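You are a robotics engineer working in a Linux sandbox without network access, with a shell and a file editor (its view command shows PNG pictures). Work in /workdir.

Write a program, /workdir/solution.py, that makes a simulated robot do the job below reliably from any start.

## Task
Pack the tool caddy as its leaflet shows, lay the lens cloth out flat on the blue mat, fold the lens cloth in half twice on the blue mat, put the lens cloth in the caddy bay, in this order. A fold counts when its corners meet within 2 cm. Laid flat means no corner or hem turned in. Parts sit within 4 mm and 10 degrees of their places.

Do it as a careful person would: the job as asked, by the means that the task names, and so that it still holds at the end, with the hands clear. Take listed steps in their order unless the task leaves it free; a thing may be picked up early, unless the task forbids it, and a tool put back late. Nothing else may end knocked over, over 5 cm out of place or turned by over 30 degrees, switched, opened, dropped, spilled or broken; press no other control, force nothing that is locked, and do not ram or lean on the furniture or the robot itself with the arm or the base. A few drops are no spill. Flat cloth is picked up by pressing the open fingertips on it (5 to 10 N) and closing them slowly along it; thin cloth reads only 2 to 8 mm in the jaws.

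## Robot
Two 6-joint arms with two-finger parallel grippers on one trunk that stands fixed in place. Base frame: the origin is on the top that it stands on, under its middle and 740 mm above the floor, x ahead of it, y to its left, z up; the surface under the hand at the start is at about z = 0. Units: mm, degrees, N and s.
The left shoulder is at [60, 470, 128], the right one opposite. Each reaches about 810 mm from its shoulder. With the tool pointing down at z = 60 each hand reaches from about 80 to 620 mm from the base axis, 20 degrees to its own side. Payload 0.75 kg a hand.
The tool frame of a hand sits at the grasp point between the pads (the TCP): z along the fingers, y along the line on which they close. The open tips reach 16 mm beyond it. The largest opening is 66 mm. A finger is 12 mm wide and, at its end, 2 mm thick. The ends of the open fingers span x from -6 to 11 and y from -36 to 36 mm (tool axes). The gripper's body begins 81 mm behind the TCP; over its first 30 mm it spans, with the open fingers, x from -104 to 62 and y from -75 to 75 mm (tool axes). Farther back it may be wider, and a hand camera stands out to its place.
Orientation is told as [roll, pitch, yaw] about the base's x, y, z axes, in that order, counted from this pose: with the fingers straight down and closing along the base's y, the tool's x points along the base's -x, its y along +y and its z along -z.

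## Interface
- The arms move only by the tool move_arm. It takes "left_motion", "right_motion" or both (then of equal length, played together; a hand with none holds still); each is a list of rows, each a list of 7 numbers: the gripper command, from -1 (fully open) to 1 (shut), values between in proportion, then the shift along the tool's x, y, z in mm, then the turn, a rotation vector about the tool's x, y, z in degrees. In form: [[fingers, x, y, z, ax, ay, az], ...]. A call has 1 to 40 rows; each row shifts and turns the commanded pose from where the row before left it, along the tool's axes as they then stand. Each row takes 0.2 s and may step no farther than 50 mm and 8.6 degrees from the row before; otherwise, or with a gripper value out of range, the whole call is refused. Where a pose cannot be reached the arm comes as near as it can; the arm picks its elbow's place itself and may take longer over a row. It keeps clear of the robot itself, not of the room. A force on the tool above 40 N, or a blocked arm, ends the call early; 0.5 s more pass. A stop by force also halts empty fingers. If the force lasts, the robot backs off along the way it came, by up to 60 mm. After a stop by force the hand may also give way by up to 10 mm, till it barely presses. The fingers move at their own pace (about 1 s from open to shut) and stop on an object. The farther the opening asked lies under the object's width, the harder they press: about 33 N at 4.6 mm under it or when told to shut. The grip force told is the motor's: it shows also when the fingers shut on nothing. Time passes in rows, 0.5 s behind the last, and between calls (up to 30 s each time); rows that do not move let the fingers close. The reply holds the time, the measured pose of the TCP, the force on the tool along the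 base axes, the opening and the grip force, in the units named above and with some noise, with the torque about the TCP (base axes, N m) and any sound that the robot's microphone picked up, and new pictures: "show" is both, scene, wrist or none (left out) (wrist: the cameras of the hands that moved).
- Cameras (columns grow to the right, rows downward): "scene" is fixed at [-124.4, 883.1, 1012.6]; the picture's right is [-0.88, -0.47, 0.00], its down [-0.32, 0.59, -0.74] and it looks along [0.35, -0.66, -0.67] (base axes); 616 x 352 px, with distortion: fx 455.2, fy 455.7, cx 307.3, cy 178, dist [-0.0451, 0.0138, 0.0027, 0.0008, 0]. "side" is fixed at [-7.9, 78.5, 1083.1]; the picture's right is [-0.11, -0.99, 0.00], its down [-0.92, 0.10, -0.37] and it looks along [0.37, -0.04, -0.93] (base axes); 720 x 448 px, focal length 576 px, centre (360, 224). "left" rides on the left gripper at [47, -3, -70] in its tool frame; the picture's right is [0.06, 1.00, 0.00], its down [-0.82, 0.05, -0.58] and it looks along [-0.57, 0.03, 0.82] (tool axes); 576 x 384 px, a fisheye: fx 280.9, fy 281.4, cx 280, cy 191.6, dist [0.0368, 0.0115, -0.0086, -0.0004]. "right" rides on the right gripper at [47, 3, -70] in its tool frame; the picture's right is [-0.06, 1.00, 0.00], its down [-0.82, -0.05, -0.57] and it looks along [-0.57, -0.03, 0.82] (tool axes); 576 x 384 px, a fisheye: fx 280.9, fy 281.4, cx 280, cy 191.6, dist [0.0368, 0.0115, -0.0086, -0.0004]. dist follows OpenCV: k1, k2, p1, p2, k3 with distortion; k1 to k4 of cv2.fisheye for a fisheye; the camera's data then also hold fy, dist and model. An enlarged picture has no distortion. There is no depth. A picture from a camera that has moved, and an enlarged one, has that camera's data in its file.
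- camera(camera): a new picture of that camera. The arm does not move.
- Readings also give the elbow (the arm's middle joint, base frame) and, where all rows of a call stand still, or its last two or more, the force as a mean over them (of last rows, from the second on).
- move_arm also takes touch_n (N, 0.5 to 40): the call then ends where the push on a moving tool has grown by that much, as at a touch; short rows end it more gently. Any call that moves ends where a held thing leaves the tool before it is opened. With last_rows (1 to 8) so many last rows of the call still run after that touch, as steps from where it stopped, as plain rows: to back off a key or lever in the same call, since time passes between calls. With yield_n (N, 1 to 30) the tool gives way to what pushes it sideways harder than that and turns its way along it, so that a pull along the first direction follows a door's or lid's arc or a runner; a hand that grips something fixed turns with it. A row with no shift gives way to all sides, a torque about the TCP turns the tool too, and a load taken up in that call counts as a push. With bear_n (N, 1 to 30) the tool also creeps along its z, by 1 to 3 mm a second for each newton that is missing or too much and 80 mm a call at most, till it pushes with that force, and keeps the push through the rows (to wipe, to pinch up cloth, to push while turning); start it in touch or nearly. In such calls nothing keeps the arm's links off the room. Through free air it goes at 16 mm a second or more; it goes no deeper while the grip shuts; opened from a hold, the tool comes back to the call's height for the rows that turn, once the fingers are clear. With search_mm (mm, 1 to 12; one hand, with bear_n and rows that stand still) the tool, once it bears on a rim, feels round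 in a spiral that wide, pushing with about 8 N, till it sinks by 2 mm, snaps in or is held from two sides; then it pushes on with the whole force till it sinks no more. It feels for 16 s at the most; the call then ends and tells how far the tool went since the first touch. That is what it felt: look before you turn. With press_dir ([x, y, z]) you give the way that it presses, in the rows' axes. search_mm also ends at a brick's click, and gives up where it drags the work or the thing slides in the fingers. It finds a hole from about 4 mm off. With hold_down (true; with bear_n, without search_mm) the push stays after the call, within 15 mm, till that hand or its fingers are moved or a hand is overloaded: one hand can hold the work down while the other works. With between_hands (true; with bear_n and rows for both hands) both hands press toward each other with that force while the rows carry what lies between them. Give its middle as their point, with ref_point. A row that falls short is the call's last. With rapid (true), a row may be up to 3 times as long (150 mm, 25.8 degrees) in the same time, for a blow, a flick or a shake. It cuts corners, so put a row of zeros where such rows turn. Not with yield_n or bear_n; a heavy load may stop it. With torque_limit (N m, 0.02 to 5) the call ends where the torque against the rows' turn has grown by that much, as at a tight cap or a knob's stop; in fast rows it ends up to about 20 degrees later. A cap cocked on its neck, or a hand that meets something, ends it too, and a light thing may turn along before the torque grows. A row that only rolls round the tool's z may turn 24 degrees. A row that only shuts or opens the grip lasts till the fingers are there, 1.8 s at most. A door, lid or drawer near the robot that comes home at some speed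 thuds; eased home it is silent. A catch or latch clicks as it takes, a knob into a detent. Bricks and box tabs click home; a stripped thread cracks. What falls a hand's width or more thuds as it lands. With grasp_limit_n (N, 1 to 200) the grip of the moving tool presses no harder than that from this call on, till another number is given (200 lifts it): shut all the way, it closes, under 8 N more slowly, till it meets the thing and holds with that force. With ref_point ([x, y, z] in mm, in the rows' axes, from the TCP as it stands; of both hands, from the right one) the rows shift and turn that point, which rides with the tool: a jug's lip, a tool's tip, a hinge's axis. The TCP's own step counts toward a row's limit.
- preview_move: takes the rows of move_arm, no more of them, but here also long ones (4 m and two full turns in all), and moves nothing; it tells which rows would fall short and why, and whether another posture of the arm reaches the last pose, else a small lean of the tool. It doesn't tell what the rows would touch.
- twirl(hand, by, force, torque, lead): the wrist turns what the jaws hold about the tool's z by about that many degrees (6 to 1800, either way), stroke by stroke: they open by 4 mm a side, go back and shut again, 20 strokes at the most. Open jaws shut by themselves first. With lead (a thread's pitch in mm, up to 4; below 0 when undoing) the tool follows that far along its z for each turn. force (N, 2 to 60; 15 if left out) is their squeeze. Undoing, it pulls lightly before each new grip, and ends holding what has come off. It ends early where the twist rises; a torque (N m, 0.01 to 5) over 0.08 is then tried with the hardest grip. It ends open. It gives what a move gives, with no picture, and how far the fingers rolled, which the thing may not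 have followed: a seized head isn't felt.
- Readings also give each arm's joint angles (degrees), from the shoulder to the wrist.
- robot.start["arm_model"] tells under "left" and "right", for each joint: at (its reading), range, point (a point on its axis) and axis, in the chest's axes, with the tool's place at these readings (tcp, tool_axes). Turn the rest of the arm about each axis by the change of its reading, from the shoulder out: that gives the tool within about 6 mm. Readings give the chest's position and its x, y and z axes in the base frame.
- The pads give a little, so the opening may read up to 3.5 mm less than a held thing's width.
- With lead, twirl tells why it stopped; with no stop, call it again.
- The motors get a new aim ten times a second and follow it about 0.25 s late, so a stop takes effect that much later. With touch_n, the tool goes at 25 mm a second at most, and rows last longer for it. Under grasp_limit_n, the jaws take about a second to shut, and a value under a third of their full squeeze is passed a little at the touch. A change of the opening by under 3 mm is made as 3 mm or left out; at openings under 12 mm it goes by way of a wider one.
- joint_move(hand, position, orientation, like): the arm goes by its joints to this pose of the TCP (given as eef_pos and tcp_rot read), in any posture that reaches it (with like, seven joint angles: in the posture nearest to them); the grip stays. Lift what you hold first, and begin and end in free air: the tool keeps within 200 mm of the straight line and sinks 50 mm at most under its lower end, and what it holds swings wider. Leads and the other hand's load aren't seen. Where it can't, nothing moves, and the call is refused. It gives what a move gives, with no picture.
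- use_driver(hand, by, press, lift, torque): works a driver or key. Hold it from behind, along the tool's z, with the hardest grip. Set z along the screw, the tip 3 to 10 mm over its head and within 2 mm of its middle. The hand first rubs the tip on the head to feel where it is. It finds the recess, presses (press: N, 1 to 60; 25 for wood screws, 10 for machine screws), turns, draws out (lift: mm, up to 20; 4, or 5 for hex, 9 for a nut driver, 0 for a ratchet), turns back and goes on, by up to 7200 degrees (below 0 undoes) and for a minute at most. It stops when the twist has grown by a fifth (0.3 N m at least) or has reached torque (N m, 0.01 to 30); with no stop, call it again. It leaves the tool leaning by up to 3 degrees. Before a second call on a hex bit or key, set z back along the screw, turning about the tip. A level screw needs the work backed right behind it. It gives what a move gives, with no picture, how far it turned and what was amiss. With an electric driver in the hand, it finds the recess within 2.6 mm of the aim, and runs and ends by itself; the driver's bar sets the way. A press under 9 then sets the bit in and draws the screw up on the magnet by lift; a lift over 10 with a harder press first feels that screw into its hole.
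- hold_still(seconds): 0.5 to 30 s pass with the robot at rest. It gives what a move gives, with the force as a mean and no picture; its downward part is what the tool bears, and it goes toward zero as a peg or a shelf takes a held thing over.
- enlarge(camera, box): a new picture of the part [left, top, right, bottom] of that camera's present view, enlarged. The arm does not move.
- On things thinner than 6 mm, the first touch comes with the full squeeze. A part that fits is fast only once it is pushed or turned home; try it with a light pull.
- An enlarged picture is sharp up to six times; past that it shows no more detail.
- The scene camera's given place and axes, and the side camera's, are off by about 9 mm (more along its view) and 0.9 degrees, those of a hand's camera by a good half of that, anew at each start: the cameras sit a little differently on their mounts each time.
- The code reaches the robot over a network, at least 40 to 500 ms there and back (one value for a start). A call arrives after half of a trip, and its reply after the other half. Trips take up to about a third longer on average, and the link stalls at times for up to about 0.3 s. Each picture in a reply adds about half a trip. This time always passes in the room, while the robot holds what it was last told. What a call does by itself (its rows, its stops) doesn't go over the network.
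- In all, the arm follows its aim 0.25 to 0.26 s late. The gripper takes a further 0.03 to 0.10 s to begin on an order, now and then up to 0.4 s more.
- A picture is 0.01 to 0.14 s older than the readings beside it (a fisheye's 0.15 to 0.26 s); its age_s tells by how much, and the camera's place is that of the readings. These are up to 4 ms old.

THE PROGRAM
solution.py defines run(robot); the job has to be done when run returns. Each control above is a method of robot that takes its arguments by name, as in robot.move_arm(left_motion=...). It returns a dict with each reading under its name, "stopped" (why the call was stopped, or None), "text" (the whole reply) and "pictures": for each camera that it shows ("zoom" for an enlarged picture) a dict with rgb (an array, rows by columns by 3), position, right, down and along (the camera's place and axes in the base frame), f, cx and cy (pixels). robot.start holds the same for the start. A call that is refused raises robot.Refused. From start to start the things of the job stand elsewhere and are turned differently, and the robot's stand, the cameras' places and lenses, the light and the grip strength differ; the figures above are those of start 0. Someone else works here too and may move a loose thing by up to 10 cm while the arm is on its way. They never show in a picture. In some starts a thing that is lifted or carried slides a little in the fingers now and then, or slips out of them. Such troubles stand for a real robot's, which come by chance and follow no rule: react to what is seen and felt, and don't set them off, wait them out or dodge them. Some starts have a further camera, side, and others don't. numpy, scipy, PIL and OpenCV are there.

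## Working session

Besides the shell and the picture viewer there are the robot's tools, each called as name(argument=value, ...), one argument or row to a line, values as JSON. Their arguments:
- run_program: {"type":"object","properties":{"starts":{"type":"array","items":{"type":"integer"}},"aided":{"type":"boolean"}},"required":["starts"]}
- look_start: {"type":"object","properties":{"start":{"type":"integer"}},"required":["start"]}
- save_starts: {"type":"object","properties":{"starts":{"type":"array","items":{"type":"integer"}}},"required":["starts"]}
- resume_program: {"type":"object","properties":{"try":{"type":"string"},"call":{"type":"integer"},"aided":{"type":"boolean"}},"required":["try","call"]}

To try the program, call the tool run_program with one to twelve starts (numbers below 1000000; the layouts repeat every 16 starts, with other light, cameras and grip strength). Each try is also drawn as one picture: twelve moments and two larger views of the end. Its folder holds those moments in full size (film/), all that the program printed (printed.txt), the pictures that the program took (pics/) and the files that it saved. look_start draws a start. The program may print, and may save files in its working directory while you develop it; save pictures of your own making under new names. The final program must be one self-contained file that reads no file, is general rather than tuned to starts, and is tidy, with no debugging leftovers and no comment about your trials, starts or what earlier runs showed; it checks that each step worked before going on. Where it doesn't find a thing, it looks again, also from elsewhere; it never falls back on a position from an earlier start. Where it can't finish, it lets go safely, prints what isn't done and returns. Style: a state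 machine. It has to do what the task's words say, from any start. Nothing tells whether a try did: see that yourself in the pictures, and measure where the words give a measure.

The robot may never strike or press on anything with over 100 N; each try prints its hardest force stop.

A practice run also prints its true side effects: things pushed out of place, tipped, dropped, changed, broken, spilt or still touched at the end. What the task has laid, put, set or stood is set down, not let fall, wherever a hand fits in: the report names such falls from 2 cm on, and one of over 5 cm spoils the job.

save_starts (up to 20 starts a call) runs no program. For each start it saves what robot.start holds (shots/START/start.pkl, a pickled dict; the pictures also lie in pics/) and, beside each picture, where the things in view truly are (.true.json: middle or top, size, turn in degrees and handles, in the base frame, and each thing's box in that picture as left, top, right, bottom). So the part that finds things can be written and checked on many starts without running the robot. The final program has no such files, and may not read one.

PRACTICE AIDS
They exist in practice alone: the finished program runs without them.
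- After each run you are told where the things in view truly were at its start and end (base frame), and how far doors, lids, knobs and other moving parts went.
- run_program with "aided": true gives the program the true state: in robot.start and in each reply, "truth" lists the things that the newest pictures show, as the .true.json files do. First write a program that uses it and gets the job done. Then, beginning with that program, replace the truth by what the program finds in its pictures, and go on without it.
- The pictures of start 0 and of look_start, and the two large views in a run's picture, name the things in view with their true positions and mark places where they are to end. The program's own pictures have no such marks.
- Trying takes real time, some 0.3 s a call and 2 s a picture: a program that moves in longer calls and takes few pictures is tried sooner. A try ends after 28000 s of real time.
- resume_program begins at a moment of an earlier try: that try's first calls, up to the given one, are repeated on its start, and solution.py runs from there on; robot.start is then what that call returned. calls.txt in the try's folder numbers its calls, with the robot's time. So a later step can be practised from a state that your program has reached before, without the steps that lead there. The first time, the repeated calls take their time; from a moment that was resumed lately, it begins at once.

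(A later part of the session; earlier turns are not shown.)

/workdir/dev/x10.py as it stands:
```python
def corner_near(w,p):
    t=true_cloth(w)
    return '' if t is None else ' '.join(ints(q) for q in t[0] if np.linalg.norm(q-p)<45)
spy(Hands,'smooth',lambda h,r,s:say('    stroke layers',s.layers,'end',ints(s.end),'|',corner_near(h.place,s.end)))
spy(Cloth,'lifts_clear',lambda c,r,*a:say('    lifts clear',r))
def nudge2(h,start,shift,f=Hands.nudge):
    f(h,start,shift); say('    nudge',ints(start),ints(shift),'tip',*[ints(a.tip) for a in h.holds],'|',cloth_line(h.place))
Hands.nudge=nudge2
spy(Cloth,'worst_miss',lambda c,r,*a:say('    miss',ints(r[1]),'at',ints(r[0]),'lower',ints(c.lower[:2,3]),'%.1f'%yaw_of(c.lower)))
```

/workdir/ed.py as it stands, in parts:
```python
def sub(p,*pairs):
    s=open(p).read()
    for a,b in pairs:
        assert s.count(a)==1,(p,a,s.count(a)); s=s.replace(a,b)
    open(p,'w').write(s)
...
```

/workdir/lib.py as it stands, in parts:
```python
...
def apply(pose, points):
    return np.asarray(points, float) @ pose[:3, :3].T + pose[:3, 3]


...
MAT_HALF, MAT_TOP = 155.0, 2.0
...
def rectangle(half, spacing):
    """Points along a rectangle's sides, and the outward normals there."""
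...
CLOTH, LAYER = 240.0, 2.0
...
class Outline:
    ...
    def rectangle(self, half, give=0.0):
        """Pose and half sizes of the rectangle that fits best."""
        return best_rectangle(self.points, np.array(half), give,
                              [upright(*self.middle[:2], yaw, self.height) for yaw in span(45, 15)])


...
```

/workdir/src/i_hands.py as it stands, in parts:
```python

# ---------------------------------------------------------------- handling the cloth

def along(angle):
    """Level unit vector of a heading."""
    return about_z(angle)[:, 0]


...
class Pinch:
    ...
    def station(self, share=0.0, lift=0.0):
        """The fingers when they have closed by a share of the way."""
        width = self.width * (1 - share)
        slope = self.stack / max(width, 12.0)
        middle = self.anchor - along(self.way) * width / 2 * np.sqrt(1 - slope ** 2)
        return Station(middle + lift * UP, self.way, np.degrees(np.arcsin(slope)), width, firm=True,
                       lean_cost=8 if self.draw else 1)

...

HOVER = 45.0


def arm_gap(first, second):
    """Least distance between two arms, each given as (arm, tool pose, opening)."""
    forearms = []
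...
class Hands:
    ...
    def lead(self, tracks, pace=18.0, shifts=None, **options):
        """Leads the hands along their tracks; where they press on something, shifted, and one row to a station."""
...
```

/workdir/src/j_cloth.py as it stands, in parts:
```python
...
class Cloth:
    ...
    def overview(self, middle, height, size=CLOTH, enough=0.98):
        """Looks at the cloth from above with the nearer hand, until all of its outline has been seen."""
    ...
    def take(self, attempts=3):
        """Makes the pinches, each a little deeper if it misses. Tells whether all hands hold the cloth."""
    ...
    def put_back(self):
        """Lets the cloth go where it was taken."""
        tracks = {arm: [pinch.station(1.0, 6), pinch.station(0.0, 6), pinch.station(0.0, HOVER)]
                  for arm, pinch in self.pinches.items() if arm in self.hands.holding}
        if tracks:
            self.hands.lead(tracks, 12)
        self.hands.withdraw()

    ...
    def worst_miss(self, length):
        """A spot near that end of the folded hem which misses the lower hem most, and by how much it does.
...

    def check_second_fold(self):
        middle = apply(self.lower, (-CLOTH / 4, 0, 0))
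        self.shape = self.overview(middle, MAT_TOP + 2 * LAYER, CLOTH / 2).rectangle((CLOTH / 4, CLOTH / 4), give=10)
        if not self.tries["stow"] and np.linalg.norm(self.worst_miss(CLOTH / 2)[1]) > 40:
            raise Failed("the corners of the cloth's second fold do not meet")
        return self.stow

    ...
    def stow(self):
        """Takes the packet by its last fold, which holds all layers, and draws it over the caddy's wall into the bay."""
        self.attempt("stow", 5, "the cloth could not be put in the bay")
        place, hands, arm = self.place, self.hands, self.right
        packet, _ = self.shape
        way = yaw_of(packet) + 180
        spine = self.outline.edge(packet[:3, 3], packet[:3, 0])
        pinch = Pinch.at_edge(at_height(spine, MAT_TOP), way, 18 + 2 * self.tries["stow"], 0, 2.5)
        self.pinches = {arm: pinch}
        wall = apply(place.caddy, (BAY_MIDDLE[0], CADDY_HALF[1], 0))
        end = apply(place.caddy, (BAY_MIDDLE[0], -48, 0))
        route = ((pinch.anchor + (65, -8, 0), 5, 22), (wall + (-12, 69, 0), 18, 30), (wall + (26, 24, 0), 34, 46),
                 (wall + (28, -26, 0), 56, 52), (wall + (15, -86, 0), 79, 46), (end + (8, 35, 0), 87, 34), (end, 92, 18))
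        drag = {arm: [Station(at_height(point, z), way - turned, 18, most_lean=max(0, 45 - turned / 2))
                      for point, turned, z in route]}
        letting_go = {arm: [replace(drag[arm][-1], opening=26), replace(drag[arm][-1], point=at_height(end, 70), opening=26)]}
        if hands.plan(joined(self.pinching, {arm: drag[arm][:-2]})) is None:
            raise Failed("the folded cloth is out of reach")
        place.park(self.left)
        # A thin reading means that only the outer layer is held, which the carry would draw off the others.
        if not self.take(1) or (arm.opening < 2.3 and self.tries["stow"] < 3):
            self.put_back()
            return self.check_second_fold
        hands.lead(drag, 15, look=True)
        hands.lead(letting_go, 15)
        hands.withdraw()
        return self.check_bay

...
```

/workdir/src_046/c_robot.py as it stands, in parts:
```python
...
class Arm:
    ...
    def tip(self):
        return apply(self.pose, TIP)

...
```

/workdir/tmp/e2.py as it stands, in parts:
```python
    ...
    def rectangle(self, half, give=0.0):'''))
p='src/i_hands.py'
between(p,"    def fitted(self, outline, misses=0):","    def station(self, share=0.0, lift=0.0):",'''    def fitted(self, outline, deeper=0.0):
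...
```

```bash
cd /workdir && time python3 dryc.py 0 1 7 2>&1 | tail -30; for s in 0 1 7; do grep -v why tmp/dry$s.txt | grep -E "<<|FAILED|Error|Traceback|line " | cut -c1-140 | tail -14; done
```

```text
===== 0
FAILED the folded cloth's far end is out of reach
{} 186
===== 1
{'stow': 3} 387
===== 7
{'stow': 3} 391
[2] << find  t=9 cpu=0.1
[9] << fetch  t=33 cpu=0.1
[19] << lift  t=66 cpu=0.2
[29] << lay  t=95 cpu=0.8
[31] << inspect area 1.010 lacking 1.7 at 225,61,3 t=103 cpu=0.1
[59] << fold_once  t=180 cpu=0.7
[60] << check_first_fold shape 347,94 0.0 [241.2 118.8] t=186 cpu=0.1
[60] FAILED the folded cloth's far end is out of reach
[10] << fetch  t=37 cpu=0.1
[19] << lift  t=67 cpu=0.2
[29] << lay  t=95 cpu=0.5
[31] << inspect area 1.010 lacking 1.7 at 225,-39,3 t=104 cpu=0.1
[59] << fold_once  t=181 cpu=0.6
[60] << check_first_fold shape 347,-6 0.0 [241.2 118.8] t=185 cpu=0.1
[82] << fold_twice  t=251 cpu=1.1
[83] << check_second_fold shape 286,-7 -0.0 [120.  118.8] t=256 cpu=0.1
[93] << stow  t=285 cpu=0.2
[95] << check_second_fold shape 286,-7 -0.0 [120.  118.8] t=297 cpu=0.1
[105] << stow  t=326 cpu=0.2
[107] << check_second_fold shape 286,-7 -0.0 [120.  118.8] t=338 cpu=0.1
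[118] << stow  t=375 cpu=0.2
[121] << check_bay  t=387 cpu=0.1
[11] << fetch  t=39 cpu=0.1
[21] << lift  t=70 cpu=0.2
[31] << lay  t=99 cpu=0.3
[33] << inspect area 1.010 lacking 1.7 at 225,11,3 t=107 cpu=0.1
[61] << fold_once  t=193 cpu=0.9
[62] << check_first_fold shape 347,44 0.0 [241.2 118.8] t=198 cpu=0.1
[84] << fold_twice  t=262 cpu=1.0
[85] << check_second_fold shape 286,43 -0.0 [120.  118.8] t=267 cpu=0.0
[95] << stow  t=297 cpu=0.1
[97] << check_second_fold shape 286,43 -0.0 [120.  118.8] t=306 cpu=0.1
[107] << stow  t=334 cpu=0.1
[109] << check_second_fold shape 286,43 -0.0 [120.  118.8] t=343 cpu=0.1
[120] << stow  t=378 cpu=0.1
[123] << check_bay  t=391 cpu=0.1
real	0m23.681s
user	0m23.815s
sys	0m0.088s
```

```bash
cd /workdir && cat src/h_outline.py
```

```text
# ---------------------------------------------------------------- seeing the cloth

CLOTH, LAYER = 240.0, 2.0


def fit_rectangle(points, pose, half, give=0.0, doubt=20.0):
    """Pose and half sizes of the rectangle, near a given one, whose sides meet most of the points.

    Its sizes may change by about give, and its turn by about doubt.
    """
    change = np.zeros(5)
    prior = np.diag(1 / np.array([50.0, 50.0, doubt, give + 1e-3, give + 1e-3]) ** 2)
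    for scale in (16, 16, 10, 6, 4, 3, 2, 2):
        local = apply(inverse(pose @ upright(*change[:3])), points)[:, :2]
        excess = np.abs(local) - half - change[3:]
        across = np.eye(2)[excess.argmax(1)]
        normals, errors = across * np.sign(local), excess.max(1)
        slopes = np.c_[normals, np.radians(local[:, 0] * normals[:, 1] - local[:, 1] * normals[:, 0]), across]
        weights = 0.1 / (1 + (errors / np.where(errors > 0, 2 * scale, scale)) ** 2) ** 2
        change += np.linalg.solve(prior + slopes.T @ (slopes * weights[:, None]),
                                  slopes.T @ (weights * errors) - prior @ change)
    return pose @ upright(*change[:3]), half + change[3:]


def best_rectangle(points, half, give, guesses):
    def misfit(fit):
        local = apply(inverse(fit[0]), points)[:, :2]
        return np.minimum(np.abs((np.abs(local) - fit[1]).max(1)), 8).mean()

    return min((fit_rectangle(points, guess, half, give) for guess in guesses), key=misfit)


def cloth_at(picture, points):
    return picture.shows(points) & (sample(picture.colours["yellow"], picture.project(points)) > 0.5)


@dataclass
class Corner:
    pose: np.ndarray        # where the two hems meet, with x along one of them
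    side: int               # the other hem runs to the left of that (1) or to the right (-1)
    missing: float          # how far the cloth stays away from that place

    @property
    def point(self):
        return self.pose[:3, 3]

    def inward(self, along, across):
        return apply(self.pose, (along, across * self.side, 0))


class Outline:
    """What the cloth covers round a place, as seen from above in some pictures."""

    def __init__(self, pictures, middle, reach, height, solids=(), cell=1.25):
        self.low, self.cell, self.height = np.asarray(middle[:2]) - reach, cell, height
        ticks = np.arange(0, 2 * reach, cell)
        points = level(self.low + grid(ticks, ticks), height)
        coarse = level(self.low + cell + grid(ticks[::3], ticks[::3]), height)
        cover = np.full(len(points), np.nan)
        for picture in pictures:
            eye = picture.camera[:3, 3]
            hidden = hidden_by(solids, eye, coarse, 4).reshape(len(ticks[::3]), -1)
            hidden = hidden.repeat(3, 0).repeat(3, 1)[:len(ticks), :len(ticks)].ravel()
            seen = picture.shows(points) & (unit(eye - points)[:, 2] > 0.4) & ~hidden
            cover = np.fmin(cover, np.where(seen, sample(picture.colours["yellow"], picture.project(points)), np.nan))
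        cover = cover.reshape(len(ticks), -1)
        unseen = np.isnan(cover)
        nearest = ndimage.distance_transform_edt(unseen, return_distances=False, return_indices=True)
        mask = self._largest(cover[tuple(nearest)] > 0.5, ~unseen)
        self.area = mask.sum() * cell ** 2
        depths = ndimage.distance_transform_edt(mask) - ndimage.distance_transform_edt(~mask)
        self.depths = (depths * cell).astype(np.float32)
        rim = mask & ~ndimage.binary_erosion(mask)
        sure = ndimage.binary_erosion(~unseen, iterations=2)
        self.points = points[(rim & sure).ravel()]
        self.in_view = len(self.points) / max(1, rim.sum())
        self.middle = points[mask.ravel()].mean(0) if mask.any() else points.mean(0)

    @staticmethod
    def _largest(mask, seen):
        """The patch of which most was seen, with the dark lines between its folds closed."""
        mask = cv2.morphologyEx(mask.astype(np.uint8), cv2.MORPH_CLOSE, np.ones((5, 5), np.uint8))
        labels, count = ndimage.label(mask)
        sizes = np.bincount(labels[seen], minlength=count + 2)[1:]
        return ndimage.binary_fill_holes(labels == sizes.argmax() + 1)

    def depth(self, points):
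        """How far inside the outline points lie; below zero outside."""
        return sample(self.depths, ((np.asarray(points)[..., :2] - self.low) / self.cell)[..., ::-1])

    def edge(self, start, way):
        """Where the outline is left on the way out from a point."""
        line = start + np.arange(0, 300, 0.5)[:, None] * way
        return line[(self.depth(line) < 0).argmax()]

    def inside(self, point, depth):
        """The spot nearest to a point that lies so deep inside the outline."""
        spots = point + level(grid(span(50, 2), span(50, 2)), 0)
        return spots[(np.linalg.norm(spots - point, axis=1) + 10 * np.maximum(depth - self.depth(spots), 0)).argmin()]

    def corner(self, way, side, near=None):
        """The corner from which the cloth spreads along the heading way and to one side of it."""
        points = self.points
        if near is not None:
            points = points[np.linalg.norm(points - near, axis=1) < 60]
        if len(points) < 20:
            return None
        tip = points[(points @ about_z(way + 45 * side)[:, 0]).argmin()]
        to_middle = upright(CLOTH / 2, side * CLOTH / 2)
        square, _ = best_rectangle(points[np.linalg.norm(points - tip, axis=1) < 50], np.full(2, CLOTH / 2), 0.0,
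                                   [upright(*tip[:2], way + turned, self.height) @ to_middle for turned in (0, -25, 25)])
        pose = square @ inverse(to_middle)
        return Corner(pose, side, max(0.0, -float(self.depth(pose[:3, 3]))))

    def matches(self, later, near):
        """Whether a later outline is about the same near a point."""
        points = later.points[np.linalg.norm(later.points - near, axis=1) < 60]
        return len(points) > 10 and np.median(np.abs(self.depth(points))) < 9

    def hem(self, guess):
        """Pose of the middle of the whole hem that lies near a guessed one, with x pointing outward."""
        points = self.points[np.abs(apply(inverse(guess), self.points)[:, 0]) < 60]
        inward = upright(-CLOTH / 2, 0)
        return fit_rectangle(points, guess @ inward, np.full(2, CLOTH / 2), doubt=6)[0] @ inverse(inward)

    def rectangle(self, half, give=0.0):
        """Pose and half sizes of the rectangle that fits best."""
        return best_rectangle(self.points, np.array(half), give,
                              [upright(*self.middle[:2], yaw, self.height) for yaw in span(45, 15)])
```

```bash
cd /workdir && grep -n "why" tmp/dry0.txt | tail -16 | cut -c1-220; diff <(sed -n '/def fold_twice/,/def check_second/p' src_046/j_cloth.py) <(sed -n '/def fold_twice/,/def check_second/p' src/j_cloth.py); grep -n "FOLDED_HEM =" src_046/j_cloth.py
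```

```text
85:[60]   why pts 459,127,2 436,127,2 459,127,47 420,127,40 382,127,74 346,127,78 316,127,50 280,127,22 246,127,15 235,127,15 230,127,20 230,127,45
86:[60]   why right 1 -24..-24 -20..-20 -40..-28 -40..12 -40..16 -40..16 -40..24 -24..40 -20..40 -24..40 -40..40 -40..40
87:[60]   why right -1 28..28 24..28 32..40 -8..40 -12..40 -16..40 -20..40 -40..40 -40..40 -40..40 -40..40 -40..40
88:[60]   why pts 458,44,2 439,44,2 458,44,47 417,44,40 379,44,74 345,44,78 315,44,50 279,44,22 245,44,15 234,44,15 229,44,20 229,44,45
90:[60]   why left 1 -16..40 -16..40 -16..40 -40..40 -40..40 -40..40 -40..40 -40..40 -40..40 -40..40 -40..40 -40..40
91:[60]   why left -1 -36..20 -36..20 -40..16 -40..40 -40..40 -40..40 -40..40 -40..40 -40..40 -40..40 -40..40 -40..40
92:[60]   why pts 459,135,2 436,135,2 459,135,47 420,135,40 382,135,74 346,135,78 316,135,50 280,135,22 246,135,15 235,135,15 230,135,20 230,135,45
93:[60]   why right 1 room room -40..-28 -40..12 -40..16 -40..16 -40..24 -24..40 -20..40 -24..40 -40..40 -40..40
94:[60]   why right -1 28..28 28..28 32..40 -8..40 -12..40 -16..40 -20..40 -40..40 -40..40 -40..40 -40..40 -40..40
95:[60]   why pts 458,44,2 439,44,2 458,44,47 417,44,40 379,44,74 345,44,78 315,44,50 279,44,22 245,44,15 234,44,15 229,44,20 229,44,45
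97:[60]   why left 1 -16..40 -16..40 -16..40 -40..40 -40..40 -40..40 -40..40 -40..40 -40..40 -40..40 -40..40 -40..40
98:[60]   why left -1 -36..20 -36..20 -40..16 -40..40 -40..40 -40..40 -40..40 -40..40 -40..40 -40..40 -40..40 -40..40
99:[60]   why pts 459,135,2 436,135,2 459,135,47 420,135,40 382,135,74 346,135,78 316,135,50 280,135,22 246,135,15 235,135,15 230,135,20 230,135,45
100:[60]   why right 1 -24..-24 -20..-20 -40..-28 -40..12 -40..16 -40..16 -40..24 -24..40 -20..40 -24..40 -40..40 -40..40
101:[60]   why right -1 28..28 24..28 32..40 -8..40 -12..40 -16..40 -20..40 -40..40 -40..40 -40..40 -40..40 -40..40
102:[60]   why pts 458,44,2 439,44,2 458,44,47 417,44,40 379,44,74 345,44,78 315,44,50 279,44,22 245,44,15 234,44,15 229,44,20 229,44,45
2c2
<         """Takes both layers at the far end and folds them over to the near end."""
---
>         """Takes both layers at the far end and folds them over to the near end, crease on crease."""
5c5,7
<         way = yaw_of(self.shape[0]) + 180
---
>         strip = self.shape[0]
>         way = heading(np.subtract(*(outline.edge(apply(strip, (x, 0, 0)), -strip[:3, 1]) for x in (-90, 90))))
>         hem = upright(*outline.edge(strip[:3, 3], along(way))[:2], way)
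7,13c9,11
<         self.under = {arm: outline.corner(way + 180, -side).point for arm, side in self.facing.items()}
<         left = along(way - 90)
<         near, far = (np.clip((point - self.lower[side]) @ left, 0, 16)
<                      for point, side in ((self.under[self.left], -1), (corners[self.left], 1)))
<         for stack in (1.5, 0.3):
<             self.pinches = {self.left: Pinch.at_edge(corners[self.left], way, 24, 17 + far, 2.4, 6),
<                             self.right: Pinch.at_edge(corners[self.right], way, 28, -12, stack)}
---
>         for aside, stack in itertools.product((32, 26, 18), (1.5, 0.3)):
>             self.pinches = {self.left: Pinch.at_edge(corners[self.left], way, 25, aside, 2.4, 6),
>                             self.right: Pinch.at_edge(corners[self.right], way, 28, -10, stack)}
16c14
<             over = self.landing(self.pinches, self.under, 4, self.SECOND_OVERSHOOT)[0]
---
>             over = self.landing(self.pinches, hem @ upright(self.SECOND_OVERSHOOT, 0), self.mirrored(self.pinches, hem), 4)[0]
25,27c23,24
<         spare = apart(*self.under.values()) - hem_width(self.pinches)
<         aims = {arm: point + (far - near + spare) / 2 * left for arm, point in self.under.items()}
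<         self.lay_on(aims, 4, self.SECOND_OVERSHOOT, creased=self.right)
---
>         self.lower = hem
>         self.lay_on(hem @ upright(self.SECOND_OVERSHOOT, 0), self.mirrored(self.pinches, hem), 4, creased=self.right)
8:    NEAR_HEM, RIGHT_HEM, FOLDED_HEM = -144.0, -128.0, -37.0     # places on the mat
```

```bash
cd /workdir && cat src/g_packing.py
```

```text
# ---------------------------------------------------------------- packing

# The leaflet's steps 2 to 4, each as (kind of part, pocket).
LEAFLET_STEPS = (
    (("black spool", "black spool"), ("red spool", "red spool"), ("tip cleaner", "tip cleaner"),
     ("solder spool", "solder spool")),
    (("flux bottle", "flux bottle"), ("battery", "right battery"), ("battery", "left battery"),
     ("multimeter", "multimeter")),
    (("tip pack", "tip pack"), ("solder pump", "solder pump")),
)
POCKET_DEPTH = FOAM_TOP - POCKET_FLOOR
PADS = frame((3.4, 0, 8))


@dataclass(eq=False)
class Part:
    shape: Shape
    pocket: str
    pose: np.ndarray = None     # None while it is not known where the part is
    score: float = 0.0
    packed: bool = False

    @property
    def body(self):
        return self.shape.hull.placed(self.pose)

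    def seats(self):
        """The poses in the caddy's axes in which the part sits as the leaflet shows."""
        return [upright(*POCKETS[self.pocket].middle, yaw - 90, POCKET_FLOOR)
                for yaw in np.arange(0, 360, self.shape.period or 20)]


@dataclass
class Grasp:
    in_hand: np.ndarray         # the part's pose in the tool's axes
    width: float
    opening: float = 0.0        # of the fingers as they come down
    seat: np.ndarray = None
    edges: tuple = ()           # as the hand's camera saw them when the fingers had shut

    def tool(self, pose):
        return pose @ inverse(self.in_hand)

    @property
    def shortfall(self):
        """How far above the pocket's floor the part still is when the fingertips reach the foam."""
        corners = grid((TIP_FAR[0], TIP_NEAR[0]), (0,), (TIP[2],))
        return max(0.0, POCKET_DEPTH + 0.8 - apply(inverse(self.in_hand), corners)[:, 2].min())

    def play(self, *spread):
        """Covariance in the part's axes, from its freedom between the pads in the tool's axes."""
        moves = np.array([step_between(self.in_hand, PADS @ step(0.01 * axis) @ inverse(PADS) @ self.in_hand) / 0.01
                          for axis in np.diag(spread)])
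        return moves.T @ moves


def grasps(shape, lean):
    """The ways of holding a part from above with the fingers leaning so."""
    for yaw in np.arange(0, 360, 90 if shape.period else 15):
        width = shape.size[1 if yaw % 180 == 0 else 0]
        if width < WIDEST - 10:
            point = about_z(yaw) @ (7 * np.sin(np.radians(lean)), 0, shape.grip_height)
            yield Grasp(inverse(fingers_at(point, yaw, lean)), width)


class Packing:
    """The states that put the parts into their pockets, one after the other, with the right hand."""

    SURVEY = (((150, -250), 70, -25), ((310, -350), 25, -20), ((330, -540), -15, -20), ((520, -540), -10, -10),
              ((660, -470), 0, 0), ((500, -360), 15, -10), ((560, -330), 40, -10), ((620, -600), -30, 0),
              ((640, -420), -40, 5), ((420, -450), -60, -15), ((420, -260), 80, -15), ((230, -330), -20, -20),
              ((90, -200), 110, -20), ((220, -600), -60, -25))
    SURE, LIKELY = 0.75, 0.6
    TAPS = np.vstack([np.zeros(3), ring(1.4, 0, 5), ring(2.6, 0, 8)])

    def __init__(self, place, then):
        self.place, self.arm, self.then = place, place.right, then
        self.parts = [Part(SHAPES[kind], pocket) for parts in LEAFLET_STEPS for kind, pocket in parts]
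        self.part = self.grasp = None
        self.proud = 0.0
        self.bias = np.eye(4)
        self.spurned = []           # tool poses that did not get a part picked up
        self.cleared = []           # places on the table from which parts were taken
        self.tries = Counter()

    # ------------------------------------------------------------ what is where

    @property
    def loose(self):
        return [part for part in self.parts if not part.packed]

    @property
    def filled(self):
        return [part.pocket for part in self.parts if part.packed]

    def bodies(self, but=None):
        return [part.body for part in self.parts if part.pose is not None and part is not but]

    @property
    def fixed(self):
        return self.place.furniture + [CADDY.placed(self.place.caddy)]

    def confirm(self, picture, part):
        """Checks a loose part against a picture, and forgets its place if it is plainly not there."""
        search = Search(picture, part.shape, self.fixed + self.bodies(part))
        if search.marks(part.pose)[1] < 0.75:
            return False
        found = search.fit(levelled(part.pose), ON_TABLE, reaches=(8, 5, 3, 2, 2))
        if found.score < self.SURE:
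            found = max(found, search.near(levelled(part.pose)), key=lambda sighting: sighting.score)
        if found.score > self.LIKELY:
            part.pose, part.score = found.pose, max(part.score, found.score)
        elif found.score < 0.35 or part is self.part:
            part.pose, part.score = None, 0.0
        return found.score > self.LIKELY

    def discover(self, picture):
        """Looks in a picture for the parts whose place is not sure."""
        low, high = (-40, self.place.right_edge), (770, self.place.right_edge + 570)
        shapes = dict.fromkeys(part.shape for part in self.loose if part.score < self.SURE)
        sightings = [(found, shape) for shape in shapes
                     for found in Search(picture, shape, self.fixed).anywhere(low, high)
                     if found.score > self.LIKELY and found.in_view > 0.7]
        for found, shape in sorted(sightings, key=lambda entry: -entry[0].score):
            middle = apply(found.pose, [shape.middle])
            rivals = [part for part in self.loose if part.pose is not None and part.body.distance(middle)[0] < 6]
            part = min((part for part in self.loose if part.shape is shape), key=lambda part: (part not in rivals, part.score))
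            if all(other.score < found.score for other in rivals + [part]):
                for other in rivals:
                    other.pose, other.score = None, 0.0
                part.pose, part.score = found.pose, found.score

    def observe(self, picture):
        """Brings the loose parts up to date. Tells whether the one in work was seen in its place."""
        seen = [part for part in self.loose if part.pose is not None and self.confirm(picture, part)]
        self.discover(picture)
        return self.part in seen

    def see_caddy(self, picture, pose):
        """Fits the caddy, with the part in work at a pose, and notes how far off the tool was reckoned."""
        solids = self.bodies(self.part) + [self.part.shape.hull.placed(pose)]
        fit = self.place.locator.caddy(picture, self.filled, solids, least=25)
        self.bias = picture.tool @ inverse(self.arm.pose)
        for part in self.parts:
            if part.packed:
                part.pose = self.place.caddy @ part.seats()[0]
        return fit

    def see_held(self, picture):
        """Measures how far the part has slid in the fingers. Tells whether it is still held, and upright."""
        grasp = self.grasp
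        expected = picture.tool @ grasp.in_hand
        self.see_caddy(picture, expected)
        expected = picture.tool @ grasp.in_hand
        swing = 3.0 if self.part.shape.size[0] > WIDEST else 0.5
        spread = grasp.play(0.7, 0.2, 0.5, 0.2, swing, 0.3) + np.diag([0, 0, 8.0, 0, 0, 0]) ** 2
        fits = [fit_edges(picture, lambda eye: grasp.edges, expected, spread, raised(expected, -slide),
                          (8, 6, 4, 3, 3), Search(picture, self.part.shape).masked) for slide in (0, 3, 6, 9, 13, 18)]
        fit = max(fits, key=lambda fit: fit.share - 0.04 * np.sqrt(abs(fit.change[2])))
        if fit.share > 0.7 and (fit.change[2] < -1.0 or abs(fit.change[2]) > 2.5 or tilt_of(step(fit.change)) > 2.5):
            grasp.in_hand = inverse(picture.tool) @ fit.pose
        return self.holds and fit.share > 0.6

    def see_swung(self, picture):
        """Finds a part that has turned between the pads."""
        grasp, search = self.grasp, Search(picture, self.part.shape)
        poses = [picture.tool @ PADS @ frame(rotation=about_y(angle)) @ frame((0, 0, slide)) @ inverse(PADS) @ grasp.in_hand
                 for angle in span(48, 12) for slide in (0, 5, 10, 15)]
        fits = [search.fit(pose, grasp.play(2.0, 0.3, 3.0, 0.3, 6.0, 0.5), reaches=(10, 6, 4, 3)) for pose in poses]
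        pivot = apply(inverse(grasp.in_hand), PADS[:3, 3])
        best = max(fits, key=lambda found: found.score - apart(apply(found.pose, pivot), apply(picture.tool, PADS[:3, 3])) / 120)
        grasp.in_hand = inverse(picture.tool) @ best.pose

    @property
    def holds(self):
        return -5 < self.arm.opening - self.grasp.width < 3

    # ------------------------------------------------------------ planning

    def room_for(self, tool, opening, fixed, bodies):
        return min(hand_gap(raised(tool, height), opening, fixed, bodies) for height in (0, 25))

    def best_opening(self, tool, width, fixed, bodies):
        """Cost and width of the opening that best passes between the part and its neighbours."""
        best = (np.inf, width + 16.0)
        for spare in (8, 6, 4):
            if crowding(spare) < best[0]:
                gap = self.room_for(tool, width + 2 * spare, fixed, bodies)
                best = min(best, (crowding(spare) + crowding(gap), width + 2.0 * spare))
        return best

    def best_seat(self, grasp, twist):
        """Cost and pose of the easiest way to seat the part with a grasp."""
        fixed, bodies = self.place.furniture, self.bodies(self.part)
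        best = (np.inf, None)
        for seat in self.part.seats():
            tool = raised(grasp.tool(self.place.caddy @ seat), grasp.shortfall)
            if self.arm.at_ease(tool) and self.arm.reaches(raised(tool, 70)) and abs(self.arm.twist(tool)) < 160:
                gap = self.room_for(tool, grasp.width + 7, fixed, bodies)
                cost = crowding(gap + 2) + 0.01 * abs(self.arm.twist(tool)) + 0.01 * abs(self.arm.twist(tool) - twist)
                best = min(best, (cost, seat), key=lambda entry: entry[0])
        return best

    def plan(self):
        """The easiest grasp that picks the part up where it is and also seats it."""
        fixed, bodies = self.fixed, self.bodies(self.part)
        best = (np.inf, None)
        for lean in sorted(span(36, 6), key=abs):
            picks = []
            for grasp in grasps(self.part.shape, lean):
                tool = grasp.tool(self.part.pose)
                twist = self.arm.twist(tool)
                cost = abs(lean) / 5 + 0.005 * abs(twist) + 0.02 * min(abs(twist - self.arm.joints[5]), 60)
                cost += max(0.0, 15 - self.arm.foot_gap(tool, grasp.width + 16)) / 2
                cost += 5 * sum(np.linalg.norm(step_between(tool, other)) < 28 for other in self.spurned)
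                if cost < best[0] and self.arm.at_ease(tool) and abs(twist) < 160:
                    tightness, grasp.opening = self.best_opening(tool, grasp.width, fixed, bodies)
                    picks.append((cost + tightness, grasp, twist))
            for cost, grasp, twist in sorted(picks, key=lambda entry: entry[0])[:4]:
                if cost < best[0]:
                    seating, grasp.seat = self.best_seat(grasp, twist)
                    best = min(best, (cost + seating, grasp), key=lambda entry: entry[0])
        return best[1]

    def viewpoint(self):
        """Tool pose a little behind and above the grasp, clear of the part's neighbours."""
        shape, tool = self.part.shape, self.grasp.tool(self.part.pose)
        tops = [body.corners[:, 2].max() + 12 for body in self.bodies() if body.distance(tool[None, :3, 3])[0] < 80]
        height = max(shape.size[2] + 30, *tops) - shape.grip_height
        poses = (self.arm.eased(moved(tool, height * UP + tool[:3, 0] * (1, 1, 0) * back))
                 for back in (8 + shape.size[0] / 6, 0))
        return max(poses, key=lambda pose: min(10, hand_gap(pose, WIDEST, self.place.furniture)))

    def carrying_path(self, goal):
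        """A low way to above the goal that rises over whatever the hand or the part, even if it slid, might touch."""
        arm, in_hand, fixed, bodies = self.arm, self.grasp.in_hand, self.fixed, self.bodies(self.part)

        def clear(tool):
            points = apply(tool @ in_hand, self.part.shape.hull.points)
            return (clearance(points, fixed) > 13 and clearance(points - 8 * UP, bodies) > 13
                    and hand_gap(tool, self.grasp.width, fixed, bodies) > 10)

        def rises(route):
            return np.array([next((rise for rise in range(0, 70, 10) if clear(arm.eased(raised(tool, rise)))), 70)
                             for tool in route])

        ends = [raised(end, 45 - (end @ in_hand)[2, 3]) for end in (arm.pose, goal)]
        best = None
        for route in arm.routes(*ends, 26):
            route = ends[:1] + route
            needed = rises(route)
            if best is None or needed.max() < best[0].max() - 20:
                best = needed, route
            if best[0].max() < 50:
                break
        needed, route = best
        steps_away = np.abs(np.subtract.outer(*[np.arange(len(route))] * 2))
        heights = (needed - 15 * np.maximum(0, steps_away - 1)).max(1)
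        route = [arm.eased(raised(tool, height)) for tool, height in zip(route, heights)]
        return arm.through([raised(arm.pose, 12), route[0], route[0]], 15) + route[1:]

    def over_pocket(self, height):
        """Tool pose that holds the part in line with its pocket, that high above the floor."""
        return inverse(self.bias) @ self.grasp.tool(raised(self.aim, height))

    @property
    def aim(self):
        """Where the part is meant to come down."""
        ahead = self.part.shape.taper * min(4, 1 + 2 * self.tries[self.part.pocket, "regrip"])
        return self.place.caddy @ self.grasp.seat @ frame((ahead, 0, 0))

    @property
    def hover(self):
        return POCKET_DEPTH + 4 + (self.grasp.shortfall > 3)

    @property
    def offset(self):
        """The held part's place with regard to its aim."""
        return (self.bias @ self.arm.pose @ self.grasp.in_hand - self.aim)[:3, 3]

    # ------------------------------------------------------------ states

    def survey(self):
        self.attempt("survey", 8, "a part for the caddy cannot be found")
        self.part = None
        self.arm.set_opening(WIDEST)
        for (x, y), yaw, ahead in self.SURVEY:
            self.observe(self.place.view(self.arm, gaze((x, y, 0), 330, yaw, ahead)))
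            if all(part.score > self.SURE for part in self.loose):
                break
        return self.choose if all(part.pose is not None for part in self.loose) else self.survey

    def choose(self):
        if not self.loose:
            return self.then
        if any(part.pose is None for part in self.loose):
            return self.survey
        self.part = self.loose[0]
        self.attempt(self.part.pocket, 8, f"the {self.part.pocket} could not be packed")
        self.grasp = self.plan()
        if self.grasp is None:
            raise Failed(f"there is no way to pick up the {self.part.pocket}")
        return self.approach

    def approach(self):
        """Looks at the part from close above."""
        tool = self.grasp.tool(self.part.pose)
        self.arm.set_opening(max(self.grasp.opening, 50))
        self.place.travel(self.arm, self.viewpoint(), look=True)
        if not self.observe(self.place.look(self.arm)) or any(part.pose is None for part in self.loose):
            return self.choose
        self.grasp = self.plan()
        if self.grasp is None or np.linalg.norm(step_between(tool, self.grasp.tool(self.part.pose))) > 25:
            return self.choose
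        return self.take

    def take(self):
        """Brings the fingers down round the part, checks that it is between them, and shuts them."""
        place, arm, part, grasp = self.place, self.arm, self.part, self.grasp
        tool = grasp.tool(part.pose)
        arm.set_opening(grasp.opening)
        over = arm.eased(raised(tool, part.shape.size[2] - part.shape.grip_height + 12))
        if not place.move(arm, arm.eased(raised(tool, arm.pose[2, 3] - tool[2, 3])), over, over, tool, pace=12, look=True):
            return self.back_off
        found = Search(place.look(arm), part.shape).fit(part.pose, ON_TABLE / 4, reaches=(14, 10, 6, 4, 3, 3))
        if found.score < 0.5:
            return self.back_off
        part.pose = found.pose
        place.settle(arm, grasp.tool(part.pose), across=1.5, along=1.5, angle=2.0, tries=2)
        grasp.in_hand = inverse(arm.pose) @ part.pose
        grasp.in_hand[1, 3] = 0
        place.grip([arm], 0, look=True)
        self.cleared.append(part.pose[:2, 3])
        return self.feel if self.holds else self.back_off

    def feel(self):
        """Measures how the part sits between the shut fingers."""
        grasp, picture = self.grasp, self.place.look(self.arm)
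        search = Search(picture, self.part.shape)
        found = search.fit(picture.tool @ grasp.in_hand, grasp.play(1.5, 0.8, 1.0, 0.6, 1.0, 1.2),
                           reaches=(12, 8, 6, 4, 3, 3))
        if found.score > 0.5:
            grasp.in_hand = inverse(picture.tool) @ found.pose
        grasp.edges = search.trace(picture.tool @ grasp.in_hand)
        return self.carry

    def back_off(self):
        """Opens the fingers and lifts them clear."""
        self.spurned.append(self.grasp.tool(self.part.pose))
        self.place.grip([self.arm], self.grasp.opening, 1)
        self.place.move(self.arm, self.arm.eased(raised(self.arm.pose, 70)), pace=15)
        return self.choose

    def carry(self):
        place, arm = self.place, self.arm
        self.bias = np.eye(4)
        goal = self.over_pocket(0)
        place.follow({arm: self.carrying_path(moved(goal, -20 * goal[:3, 0]))}, look=True)
        return self.align if self.holds and self.see_held(place.look(arm)) else self.set_down

    def set_down(self):
        """Stands a part that has turned in the fingers on the table again, to take it anew."""
        place, arm, part, grasp = self.place, self.arm, self.part, self.grasp
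        if not self.holds:
            return self.release
        place.move(arm, arm.eased(raised(arm.pose, max(0.0, 50 - self.offset[2]))), pace=12, look=True)
        self.see_swung(place.look(arm))
        fixed, bodies, opening = self.fixed, self.bodies(part), grasp.width + 12

        def cost(pose):
            tool = grasp.tool(pose)
            if not arm.at_ease(tool) or abs(arm.twist(tool)) > 160 or apply(tool, HAND_POINTS)[:, 2].min() < 0:
                return np.inf
            gaps = self.room_for(tool, opening, fixed, bodies), clearance(part.shape.hull.placed(pose).points, fixed + bodies)
            return crowding(min(gaps) / 3) + abs(apart(pose[:3, 3], arm.shoulder) - 380) / 50 + abs(arm.twist(tool)) / 60

        pose = min((upright(*spot, yaw) for spot in self.cleared for yaw in range(0, 360, 30)), key=cost)
        tool = grasp.tool(pose)
        place.follow({arm: self.carrying_path(tool)})
        place.move(arm, raised(tool, 14), pace=12)
        place.move(arm, raised(tool, -10), pace=4, free=False, touch_n=7)
        place.grip([arm], opening)
        place.move(arm, arm.eased(raised(tool, 80)), pace=12)
        part.pose = pose
        return self.choose

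    def align(self):
        """Holds the part just over its pocket."""
        place, arm = self.place, self.arm
        self.attempt((self.part.pocket, "align"), 6, f"the {self.part.pocket} does not go into its pocket")
        place.move(arm, self.over_pocket(max(self.hover, self.offset[2])), self.over_pocket(self.hover),
                   pace=10, look=True)
        for _ in range(3):
            if not self.holds or not self.see_held(place.look(arm)):
                return self.set_down
            far_off = np.hypot(*self.offset[:2]) > 2
            place.settle(arm, self.over_pocket(self.hover), across=0.5, along=1.5, angle=0.5, tries=3)
            if not far_off:
                break
        return self.insert

    def insert(self):
        """Lowers the part into its pocket. Where it meets the foam, it is tried again a little aside."""
        place, arm = self.place, self.arm
        entry = POCKET_DEPTH - np.clip(8 / arm.stiffness, 3.5, 5.5)
        place.move(arm, self.over_pocket(entry), pace=3, free=False)
        for aside in self.TAPS:
            if not self.holds:
                return self.release
            if self.offset[2] < POCKET_DEPTH - 2:
                return self.sink
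            over = moved(self.over_pocket(self.hover), aside)
            place.move(arm, raised(arm.pose, self.hover - self.offset[2]), over, over, over,
                       moved(self.over_pocket(entry), aside), pace=3, free=False)
            if not aside.any() and self.has_slid():
                break
        return self.withdraw

    def has_slid(self):
        before = self.grasp.in_hand
        self.see_held(self.place.look(self.arm))
        return self.grasp.in_hand is not before

    def sink(self):
        """Lowers the part until it stands on the pocket's floor, or the fingertips reach the foam."""
        place, arm, grasp = self.place, self.arm, self.grasp
        unguided = self.aim[:3, 0] * bool(self.part.shape.taper)
        for beyond in (-0.5, 2.0):
            shift = (grasp.shortfall - beyond - self.offset[2]) * UP - (self.offset @ unguided) * unguided
            place.move(arm, moved(arm.pose, shift), pace=3, free=False)
            if not self.holds or self.offset[2] < grasp.shortfall + 2.3:
                return self.release
        self.has_slid()
        allowed = 2.3 if self.tries[self.part.pocket, "align"] < 2 else 5.0
        return self.release if self.offset[2] < grasp.shortfall + allowed else self.withdraw

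    def withdraw(self):
        self.place.move(self.arm, raised(self.arm.pose, self.hover + 3 - self.offset[2]), pace=4, free=False)
        return self.align

    def release(self):
        """Lets the part go, and looks from above whether it is in its pocket."""
        place, arm, part, grasp = self.place, self.arm, self.part, self.grasp
        felt_home = self.holds and self.offset[2] < 2.3
        place.grip([arm], grasp.width + 7, 2)
        clear = raised(arm.pose, part.shape.size[2] - part.shape.grip_height + 15)
        place.move(arm, arm.eased(clear), pace=12, free=False)
        arm.set_opening(WIDEST)
        over = self.over_pocket(0)
        back = moved(over, over[:3, 0] * (1, 1, 0) * 30)
        place.move(arm, arm.eased(raised(clear, max(0, 115 - clear[2, 3]))), arm.eased(raised(back, 135 - back[2, 3])),
                   look=True)
        picture = place.look(arm)
        place.calibration.loosen("caddy", (1.0, 1.0, 0.3))
        self.see_caddy(picture, place.caddy @ grasp.seat)
        part.pose = place.caddy @ grasp.seat
        like_foam = part.shape.colour == "dark"
        if not (felt_home and like_foam or Search(picture, part.shape, self.bodies(part)).seated(part.pose)):
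            return self.lost
        part.packed = felt_home
        return self.choose if felt_home else self.press_home

    def press_home(self):
        """Feels with the fingertips how high the part's top is, and rubs it home if it stands proud."""
        place, arm, part, grasp = self.place, self.arm, self.part, self.grasp
        width = max(8.0, grasp.width - 14)
        arm.set_opening(width)
        tool = grasp.tool(part.pose)
        tips = apply(tool, np.array([TIP_NEAR, TIP_FAR] * 2) * (1, 0, 1) + grid((0,), (-width / 2, width / 2), (0, 0)))
        top = POCKET_FLOOR + part.shape.top(apply(inverse(part.pose), tips))
        touch = inverse(self.bias) @ raised(tool, top - tips[:, 2].min())
        press = raised(touch, -np.clip(5 / arm.stiffness, 1.5, 4.0))
        place.move(arm, raised(touch, arm.pose[2, 3] - touch[2, 3]), raised(touch, 12), pace=15)
        place.move(arm, raised(press, 1), pace=3, free=False)
        for x, y in ((5, 0), (9, 0), (0, 0), (-5, 0), (0, 2.5), (0, -2.5), (5, 0), (0, 0)):
            if arm.pose[2, 3] - touch[2, 3] > 2.0:
                place.move(arm, moved(press, part.pose[:3, :3] @ (x, y, 0)), pace=2.5, free=False)
        self.proud = arm.pose[2, 3] - touch[2, 3]
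        part.packed = self.proud < 3.0
        place.move(arm, raised(touch, 25), pace=10, free=False)
        return self.choose if part.packed else self.regrip

    def regrip(self):
        """Takes a part that stands proud in its pocket out again."""
        place, arm, grasp = self.place, self.arm, self.grasp
        tool = self.over_pocket(max(grasp.shortfall, min(self.proud, POCKET_DEPTH)))
        self.tries[self.part.pocket, "regrip"] += 1
        place.grip([arm], grasp.width + 8, 1)
        place.move(arm, raised(tool, 15), tool, pace=6, free=False)
        place.grip([arm], 0)
        if not self.holds:
            return self.release
        grasp.in_hand = inverse(self.bias @ arm.pose) @ raised(self.part.pose, self.proud)
        place.move(arm, raised(arm.pose, 25), pace=6, free=False, look=True)
        return self.feel

    def lost(self):
        self.part.pose, self.part.score = None, 0.0
        return self.choose

    def attempt(self, what, most, complaint):
        self.tries[what] += 1
        if self.tries[what] > most:
            raise Failed(complaint)


def crowding(gap):
    """Cost of passing something that closely."""
    return np.inf if gap < 0.5 else 0.3 * max(0.0, 8 - gap) ** 2
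```

```bash
cd /workdir && sed -n '/^class Body/,$p' src/c_robot.py | sed -n 1,135p; grep -n "tip pack" src/e_parts.py; grep -E "stow|stopped|check_bay|lead" runs/046_start77/say.txt | tail -12 | cut -c1-200
```

```text
class Body:
    """Both arms, and the calls that move them."""

    def __init__(self, robot):
        self.robot = robot
        self.calibration = Calibration(robot.start)
        self.left, self.right = (Arm(robot, self.calibration, side) for side in ("left", "right"))
        self.reply = robot.start

    def play(self, aims, look=False, grips=None, **options):
        """Plays joint commands, a list for each arm, together. Tells whether they ran through."""
        rows = {arm: [] for arm in aims}
        last = {arm: arm.aim for arm in aims}
        for index in range(max(map(len, aims.values()))):
            goal = {arm: path[min(index, len(path) - 1)] for arm, path in aims.items()}
            for count in itertools.count(1):
                pieces = {arm: arm.rows(last[arm], goal[arm], count) for arm in aims}
                if all((np.linalg.norm(piece.reshape(-1, 2, 3), axis=2) < (45.0, 8.0)).all() for piece in pieces.values()):
                    break
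            for arm in aims:
                if grips and arm in grips:
                    arm.grip = float(grips[arm][min(index, len(grips[arm]) - 1)])
                rows[arm] += [[arm.grip] + row for row in pieces[arm].round(5).tolist()]
            last = goal
        total = len(next(iter(rows.values())))
        for first in range(0, total, 40):
            call = {arm.side + "_motion": rows[arm][first:first + 40] for arm in aims}
            if look and first + 40 >= total:
                call["show"] = "wrist"
            self.take(self.robot.move_arm(**call, **options))
            if self.reply["stopped"] or "out of reach" in self.reply["text"]:
                for arm in aims:
                    arm.lose_aim()
                return False
        for arm in aims:
            arm.aim = last[arm]
        return True

    def take(self, reply):
        self.reply = reply
        self.left.read(reply)
        self.right.read(reply)

    def follow(self, paths, look=False, free=True, **options):
        """Leads each arm along its poses. In free air, the outcome teaches it its friction."""
        for arm in paths:
            if free and arm.lost:
                arm.reset_aim()
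        done = self.play({arm: arm.aims(poses, free) for arm, poses in paths.items()}, look, **options)
        for arm in paths:
            if done and free and not arm.lost:
                arm.friction.learn(arm.wanted[0], arm.joints, arm.wanted[1])
        return done

    def move(self, arm, *poses, pace=25.0, swing=False, **options):
        return self.follow({arm: arm.through(poses, pace, swing)}, **options)

    def settle(self, arm, pose, across=0.5, along=1.0, angle=0.4, tries=6):
        """Corrects the tool's pose in small moves until it is as close as asked."""
        for _ in range(tries + 1):
            shift = pose[:3, 3] - arm.pose[:3, 3]
            twist = np.linalg.norm(step_between(arm.pose, pose)[3:])
            if np.hypot(*shift[:2]) < across and abs(shift[2]) < along and twist < angle:
                return True
            if not self.move(arm, pose, pace=8):
                break
        return False

    def wait(self, arm, rows=1, **options):
        return self.play({arm: [arm.aim] * rows}, **options)

    def grip(self, arms, width, rows=3, **options):
        """Moves the fingers evenly to a width, and gives them the time to get there."""
        starts = {arm: arm.grip for arm in arms}
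        for arm in arms:
            arm.set_opening(width)
        grips = {arm: np.linspace(starts[arm], arm.grip, rows + 1)[1:] for arm in arms}
        return self.play({arm: [arm.aim] * (rows + 2) for arm in arms}, grips=grips, **options)

    def look(self, arm):
        """A picture from the arm's camera, with the arm at rest."""
        while arm.side not in self.reply.get("pictures", ()) or self.reply is self.robot.start:
            self.wait(arm, look=True)
        picture = arm.picture(self.reply)
        self.reply = {**self.reply, "pictures": {name: data for name, data in self.reply["pictures"].items()
                                                 if name != arm.side}}
        return picture
90:    "tip pack": Shape([(rounded_block(27.6, 23.8, 34.2, 1.5), "purple")], (28, 24, 34), 180, 17),
[404]   call move_arm stopped: stopped in row 10 (right hand): the held thing left the tool; the commanded pose is now th
[404]     lead r 460,35,28 o0.0 F2,2,0 | 289,100,7 323,80,10 291,96,19 315,109,8 open 0.26 top 34
[407] << stow  t=1252 cpu=0.3
[411] >> check_bay
[417]     lead r 368,7,54 o0.0 F-2,-3,-1 | 289,100,7 323,80,10 291,96,19 315,109,8 open 0.26 top 34
[420] << check_bay  t=1304 cpu=1.1
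[420] >> check_bay
[427]     lead r 360,-27,60 o0.0 F-4,-10,-3 | 288,99,6 335,47,13 301,60,18 319,98,11 open 0.29 top 28
[430] << check_bay  t=1339 cpu=1.4
[430] >> check_bay
[435] << check_bay  t=1358 cpu=3.9
[435] >> check_bay
```

```bash
cd /workdir && cat > tmp/e1.py <<'EOF'
from ed import *
sub('src/i_hands.py','''np.degrees(np.arcsin(slope)), width, firm=True,
                       lean_cost''','''np.degrees(np.arcsin(slope)), width, firm=lift < HOVER,
                       lean_cost''')
sub('src/i_hands.py','''

HOVER = 45.0

''','''

''')
sub('src/i_hands.py','''handling the cloth

def along''','''handling the cloth

HOVER = 45.0


def along''')
sub('src/j_cloth.py','''    def check_second_fold(self):
        middle = apply(self.lower, (-CLOTH / 4, 0, 0))
        self.shape = self.overview(middle, MAT_TOP + 2 * LAYER, CLOTH / 2).rectangle((CLOTH / 4, CLOTH / 4), give=10)
        if not self.tries["stow"] and np.linalg.norm(self.worst_miss(CLOTH / 2)[1]) > 40:
''','''    def see_packet(self, middle):
        self.shape = self.overview(middle, MAT_TOP + 2 * LAYER, CLOTH / 2).rectangle((CLOTH / 4, CLOTH / 4), give=10)

    def check_second_fold(self):
        self.see_packet(apply(self.lower, (-CLOTH / 4, 0, 0)))
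        if np.linalg.norm(self.worst_miss(CLOTH / 2)[1]) > 40:
''')
sub('src/j_cloth.py','''        if not self.take(1) or (arm.opening < 2.3 and self.tries["stow"] < 3):
            self.put_back()
            return self.check_second_fold
        hands.lead(drag, 15, look=True)
''','''        if self.take(1) and (arm.opening > 2.3 or self.tries["stow"] > 2):
            hands.lead(drag, 15, look=True)
        if arm.tip[1] > wall[1] - 40:
            middle = arm.tip + 40 * along(way)
            self.put_back()
            self.see_packet(middle)
            return self.stow
''')
EOF
PYTHONPATH=. python3 tmp/e1.py; python3 build.py dev/log.py dev/why.py dev/full.py dev/x10.py; python3 dryc.py 0 | tail; grep -n "def at_ease" -A12 src/c_robot.py; grep -n "def hand_gap" -A10 src/*.py; grep -E "tip pack|FAILED" runs/046_start74/say.txt | tail -5; sed -n 1,30p dryp.py
```

```text
===== 0
FAILED the folded cloth's far end is out of reach
{} 186
258:    def at_ease(self, pose):
259-        return self.stretch(pose) < FULL_STRETCH and self.reaches(pose)
260-
261-    def foot_gap(self, pose, opening):
262-        """About how much nearer to its own foot the arm would still let the hand come."""
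263-        balls = apply(pose, np.array([(0, 20 + opening / 2, -32), (0, -20 - opening / 2, -32), (-10, 0, -180)]))
264-        offsets = balls - level([self.shoulder] * 3, 0) - np.minimum(balls[:, 2:], 45) * UP
265-        return (np.linalg.norm(offsets, axis=1) - (138, 138, 212)).min()
266-
267-    def eased(self, pose):
268-        """The pose, leaning outward or inward about the fingertips as far as it takes to reach it."""
269-        tip = apply(pose, TIP)
270-        axis = np.cross(unit((tip - self.shoulder) * (1, 1, 0)), UP)
src/c_robot.py:44:def hand_gap(tool, opening, large, small=()):
src/c_robot.py-45-    """Least distance from a hand to large and to small solids."""
src/c_robot.py-46-    near = [solid for solid in small if solid.distance(tool[None, :3, 3])[0] < 150]
src/c_robot.py-47-    points = hand_points(tool, opening)
src/c_robot.py-48-    gap = clearance(points, [*large, *near])
src/c_robot.py-49-    if near:
src/c_robot.py-50-        gap = min(gap, clearance(np.vstack([solid.points for solid in near]), hand_solids(tool, opening)))
src/c_robot.py-51-    return gap
src/c_robot.py-52-
src/c_robot.py-53-
src/c_robot.py-54-def fingers_at(point, yaw, lean=0.0, roll=0.0, opening=0.0):
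[144] choose tip pack at [ 670.7 -616.2   -0.2] yaw -13 lean 18 open 40 t=417 cpu=0.0
[145] approach tip pack at [ 732.4 -609.3   -0.7] yaw 166 lean 18 open 40 t=424 cpu=0.4
[145] FAILED there is no way to pick up the tip pack
"""dry run of the packing with the truth in place of vision"""
from fake import *
import fake,os
from pdata import KIND
S.begin=lambda robot:room(fake.begin(robot)); S.Logged.save=lambda s:0
def room(w):
    w.backdrop=[s.placed(w.caddy) for s in (S.LEAFLET,S.WALL)]; w.right_edge=w.caddy[1,3]-470; return w
def observe(p,picture):
    if all(q.pose is None for q in p.parts):
        T=[t for t in p.place.robot.start['truth'] if t['name'] in lay.PARTS]
        for q in p.parts:
            kind=[k for k,v in S.SHAPES.items() if v is q.shape][0]
            t=[t for t in T if KIND.get(t['name'],t['name'])==kind or t['name']=='wire spool' and kind in('red spool','black spool')][0]; T.remove(t)
            q.pose=upright(*t['centre'][:2],t['yaw']); q.score=.9
    return True
S.Packing.observe=observe; S.Packing.holds=True; S.Locator.caddy=lambda *a,**k:None
S.Search.seated=lambda *a:True; S.Cloth.find=lambda c:None
S.Search.fit=lambda s,e,*a,**k:S.Sighting(e,.9,1)
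def see_held(p,picture):
    if p.part.pocket in('solder spool','left battery') and p.tries[p.part.pocket]==1: return False
    return True
def see_swung(p,picture): p.grasp.in_hand=S.PADS@frame(rotation=about_y(35 if 'spool' in p.part.pocket else -26))@inverse(S.PADS)@p.grasp.in_hand
S.Packing.see_held=see_held; S.Packing.see_swung=see_swung
for s in map(int,sys.argv[1:]):
    print('=====',s); S.LOG['f']=open(f'tmp/dry{s}.txt','w'); S.run(Fake(s))Traceback (most recent call last):
  File "/workdir/tmp/e1.py", line 2, in <module>
    sub('src/i_hands.py','''np.degrees(np.arcsin(slope)), width, firm=True,
    ~~~^^^^^^^^^^^^^^^^^^^^^^^^^^^^^^^^^^^^^^^^^^^^^^^^^^^^^^^^^^^^^^^^^^^^
                           lean_cost''','''np.degrees(np.arcsin(slope)), width, firm=lift < HOVER,
                           ^^^^^^^^^^^^^^^^^^^^^^^^^^^^^^^^^^^^^^^^^^^^^^^^^^^^^^^^^^^^^^^^^^^^^^^
                           lean_cost''')
                           ^^^^^^^^^^^^^
  File "/workdir/ed.py", line 3, in sub
    for a,b in pairs:
        ^^^
ValueError: too many values to unpack (expected 2)
```

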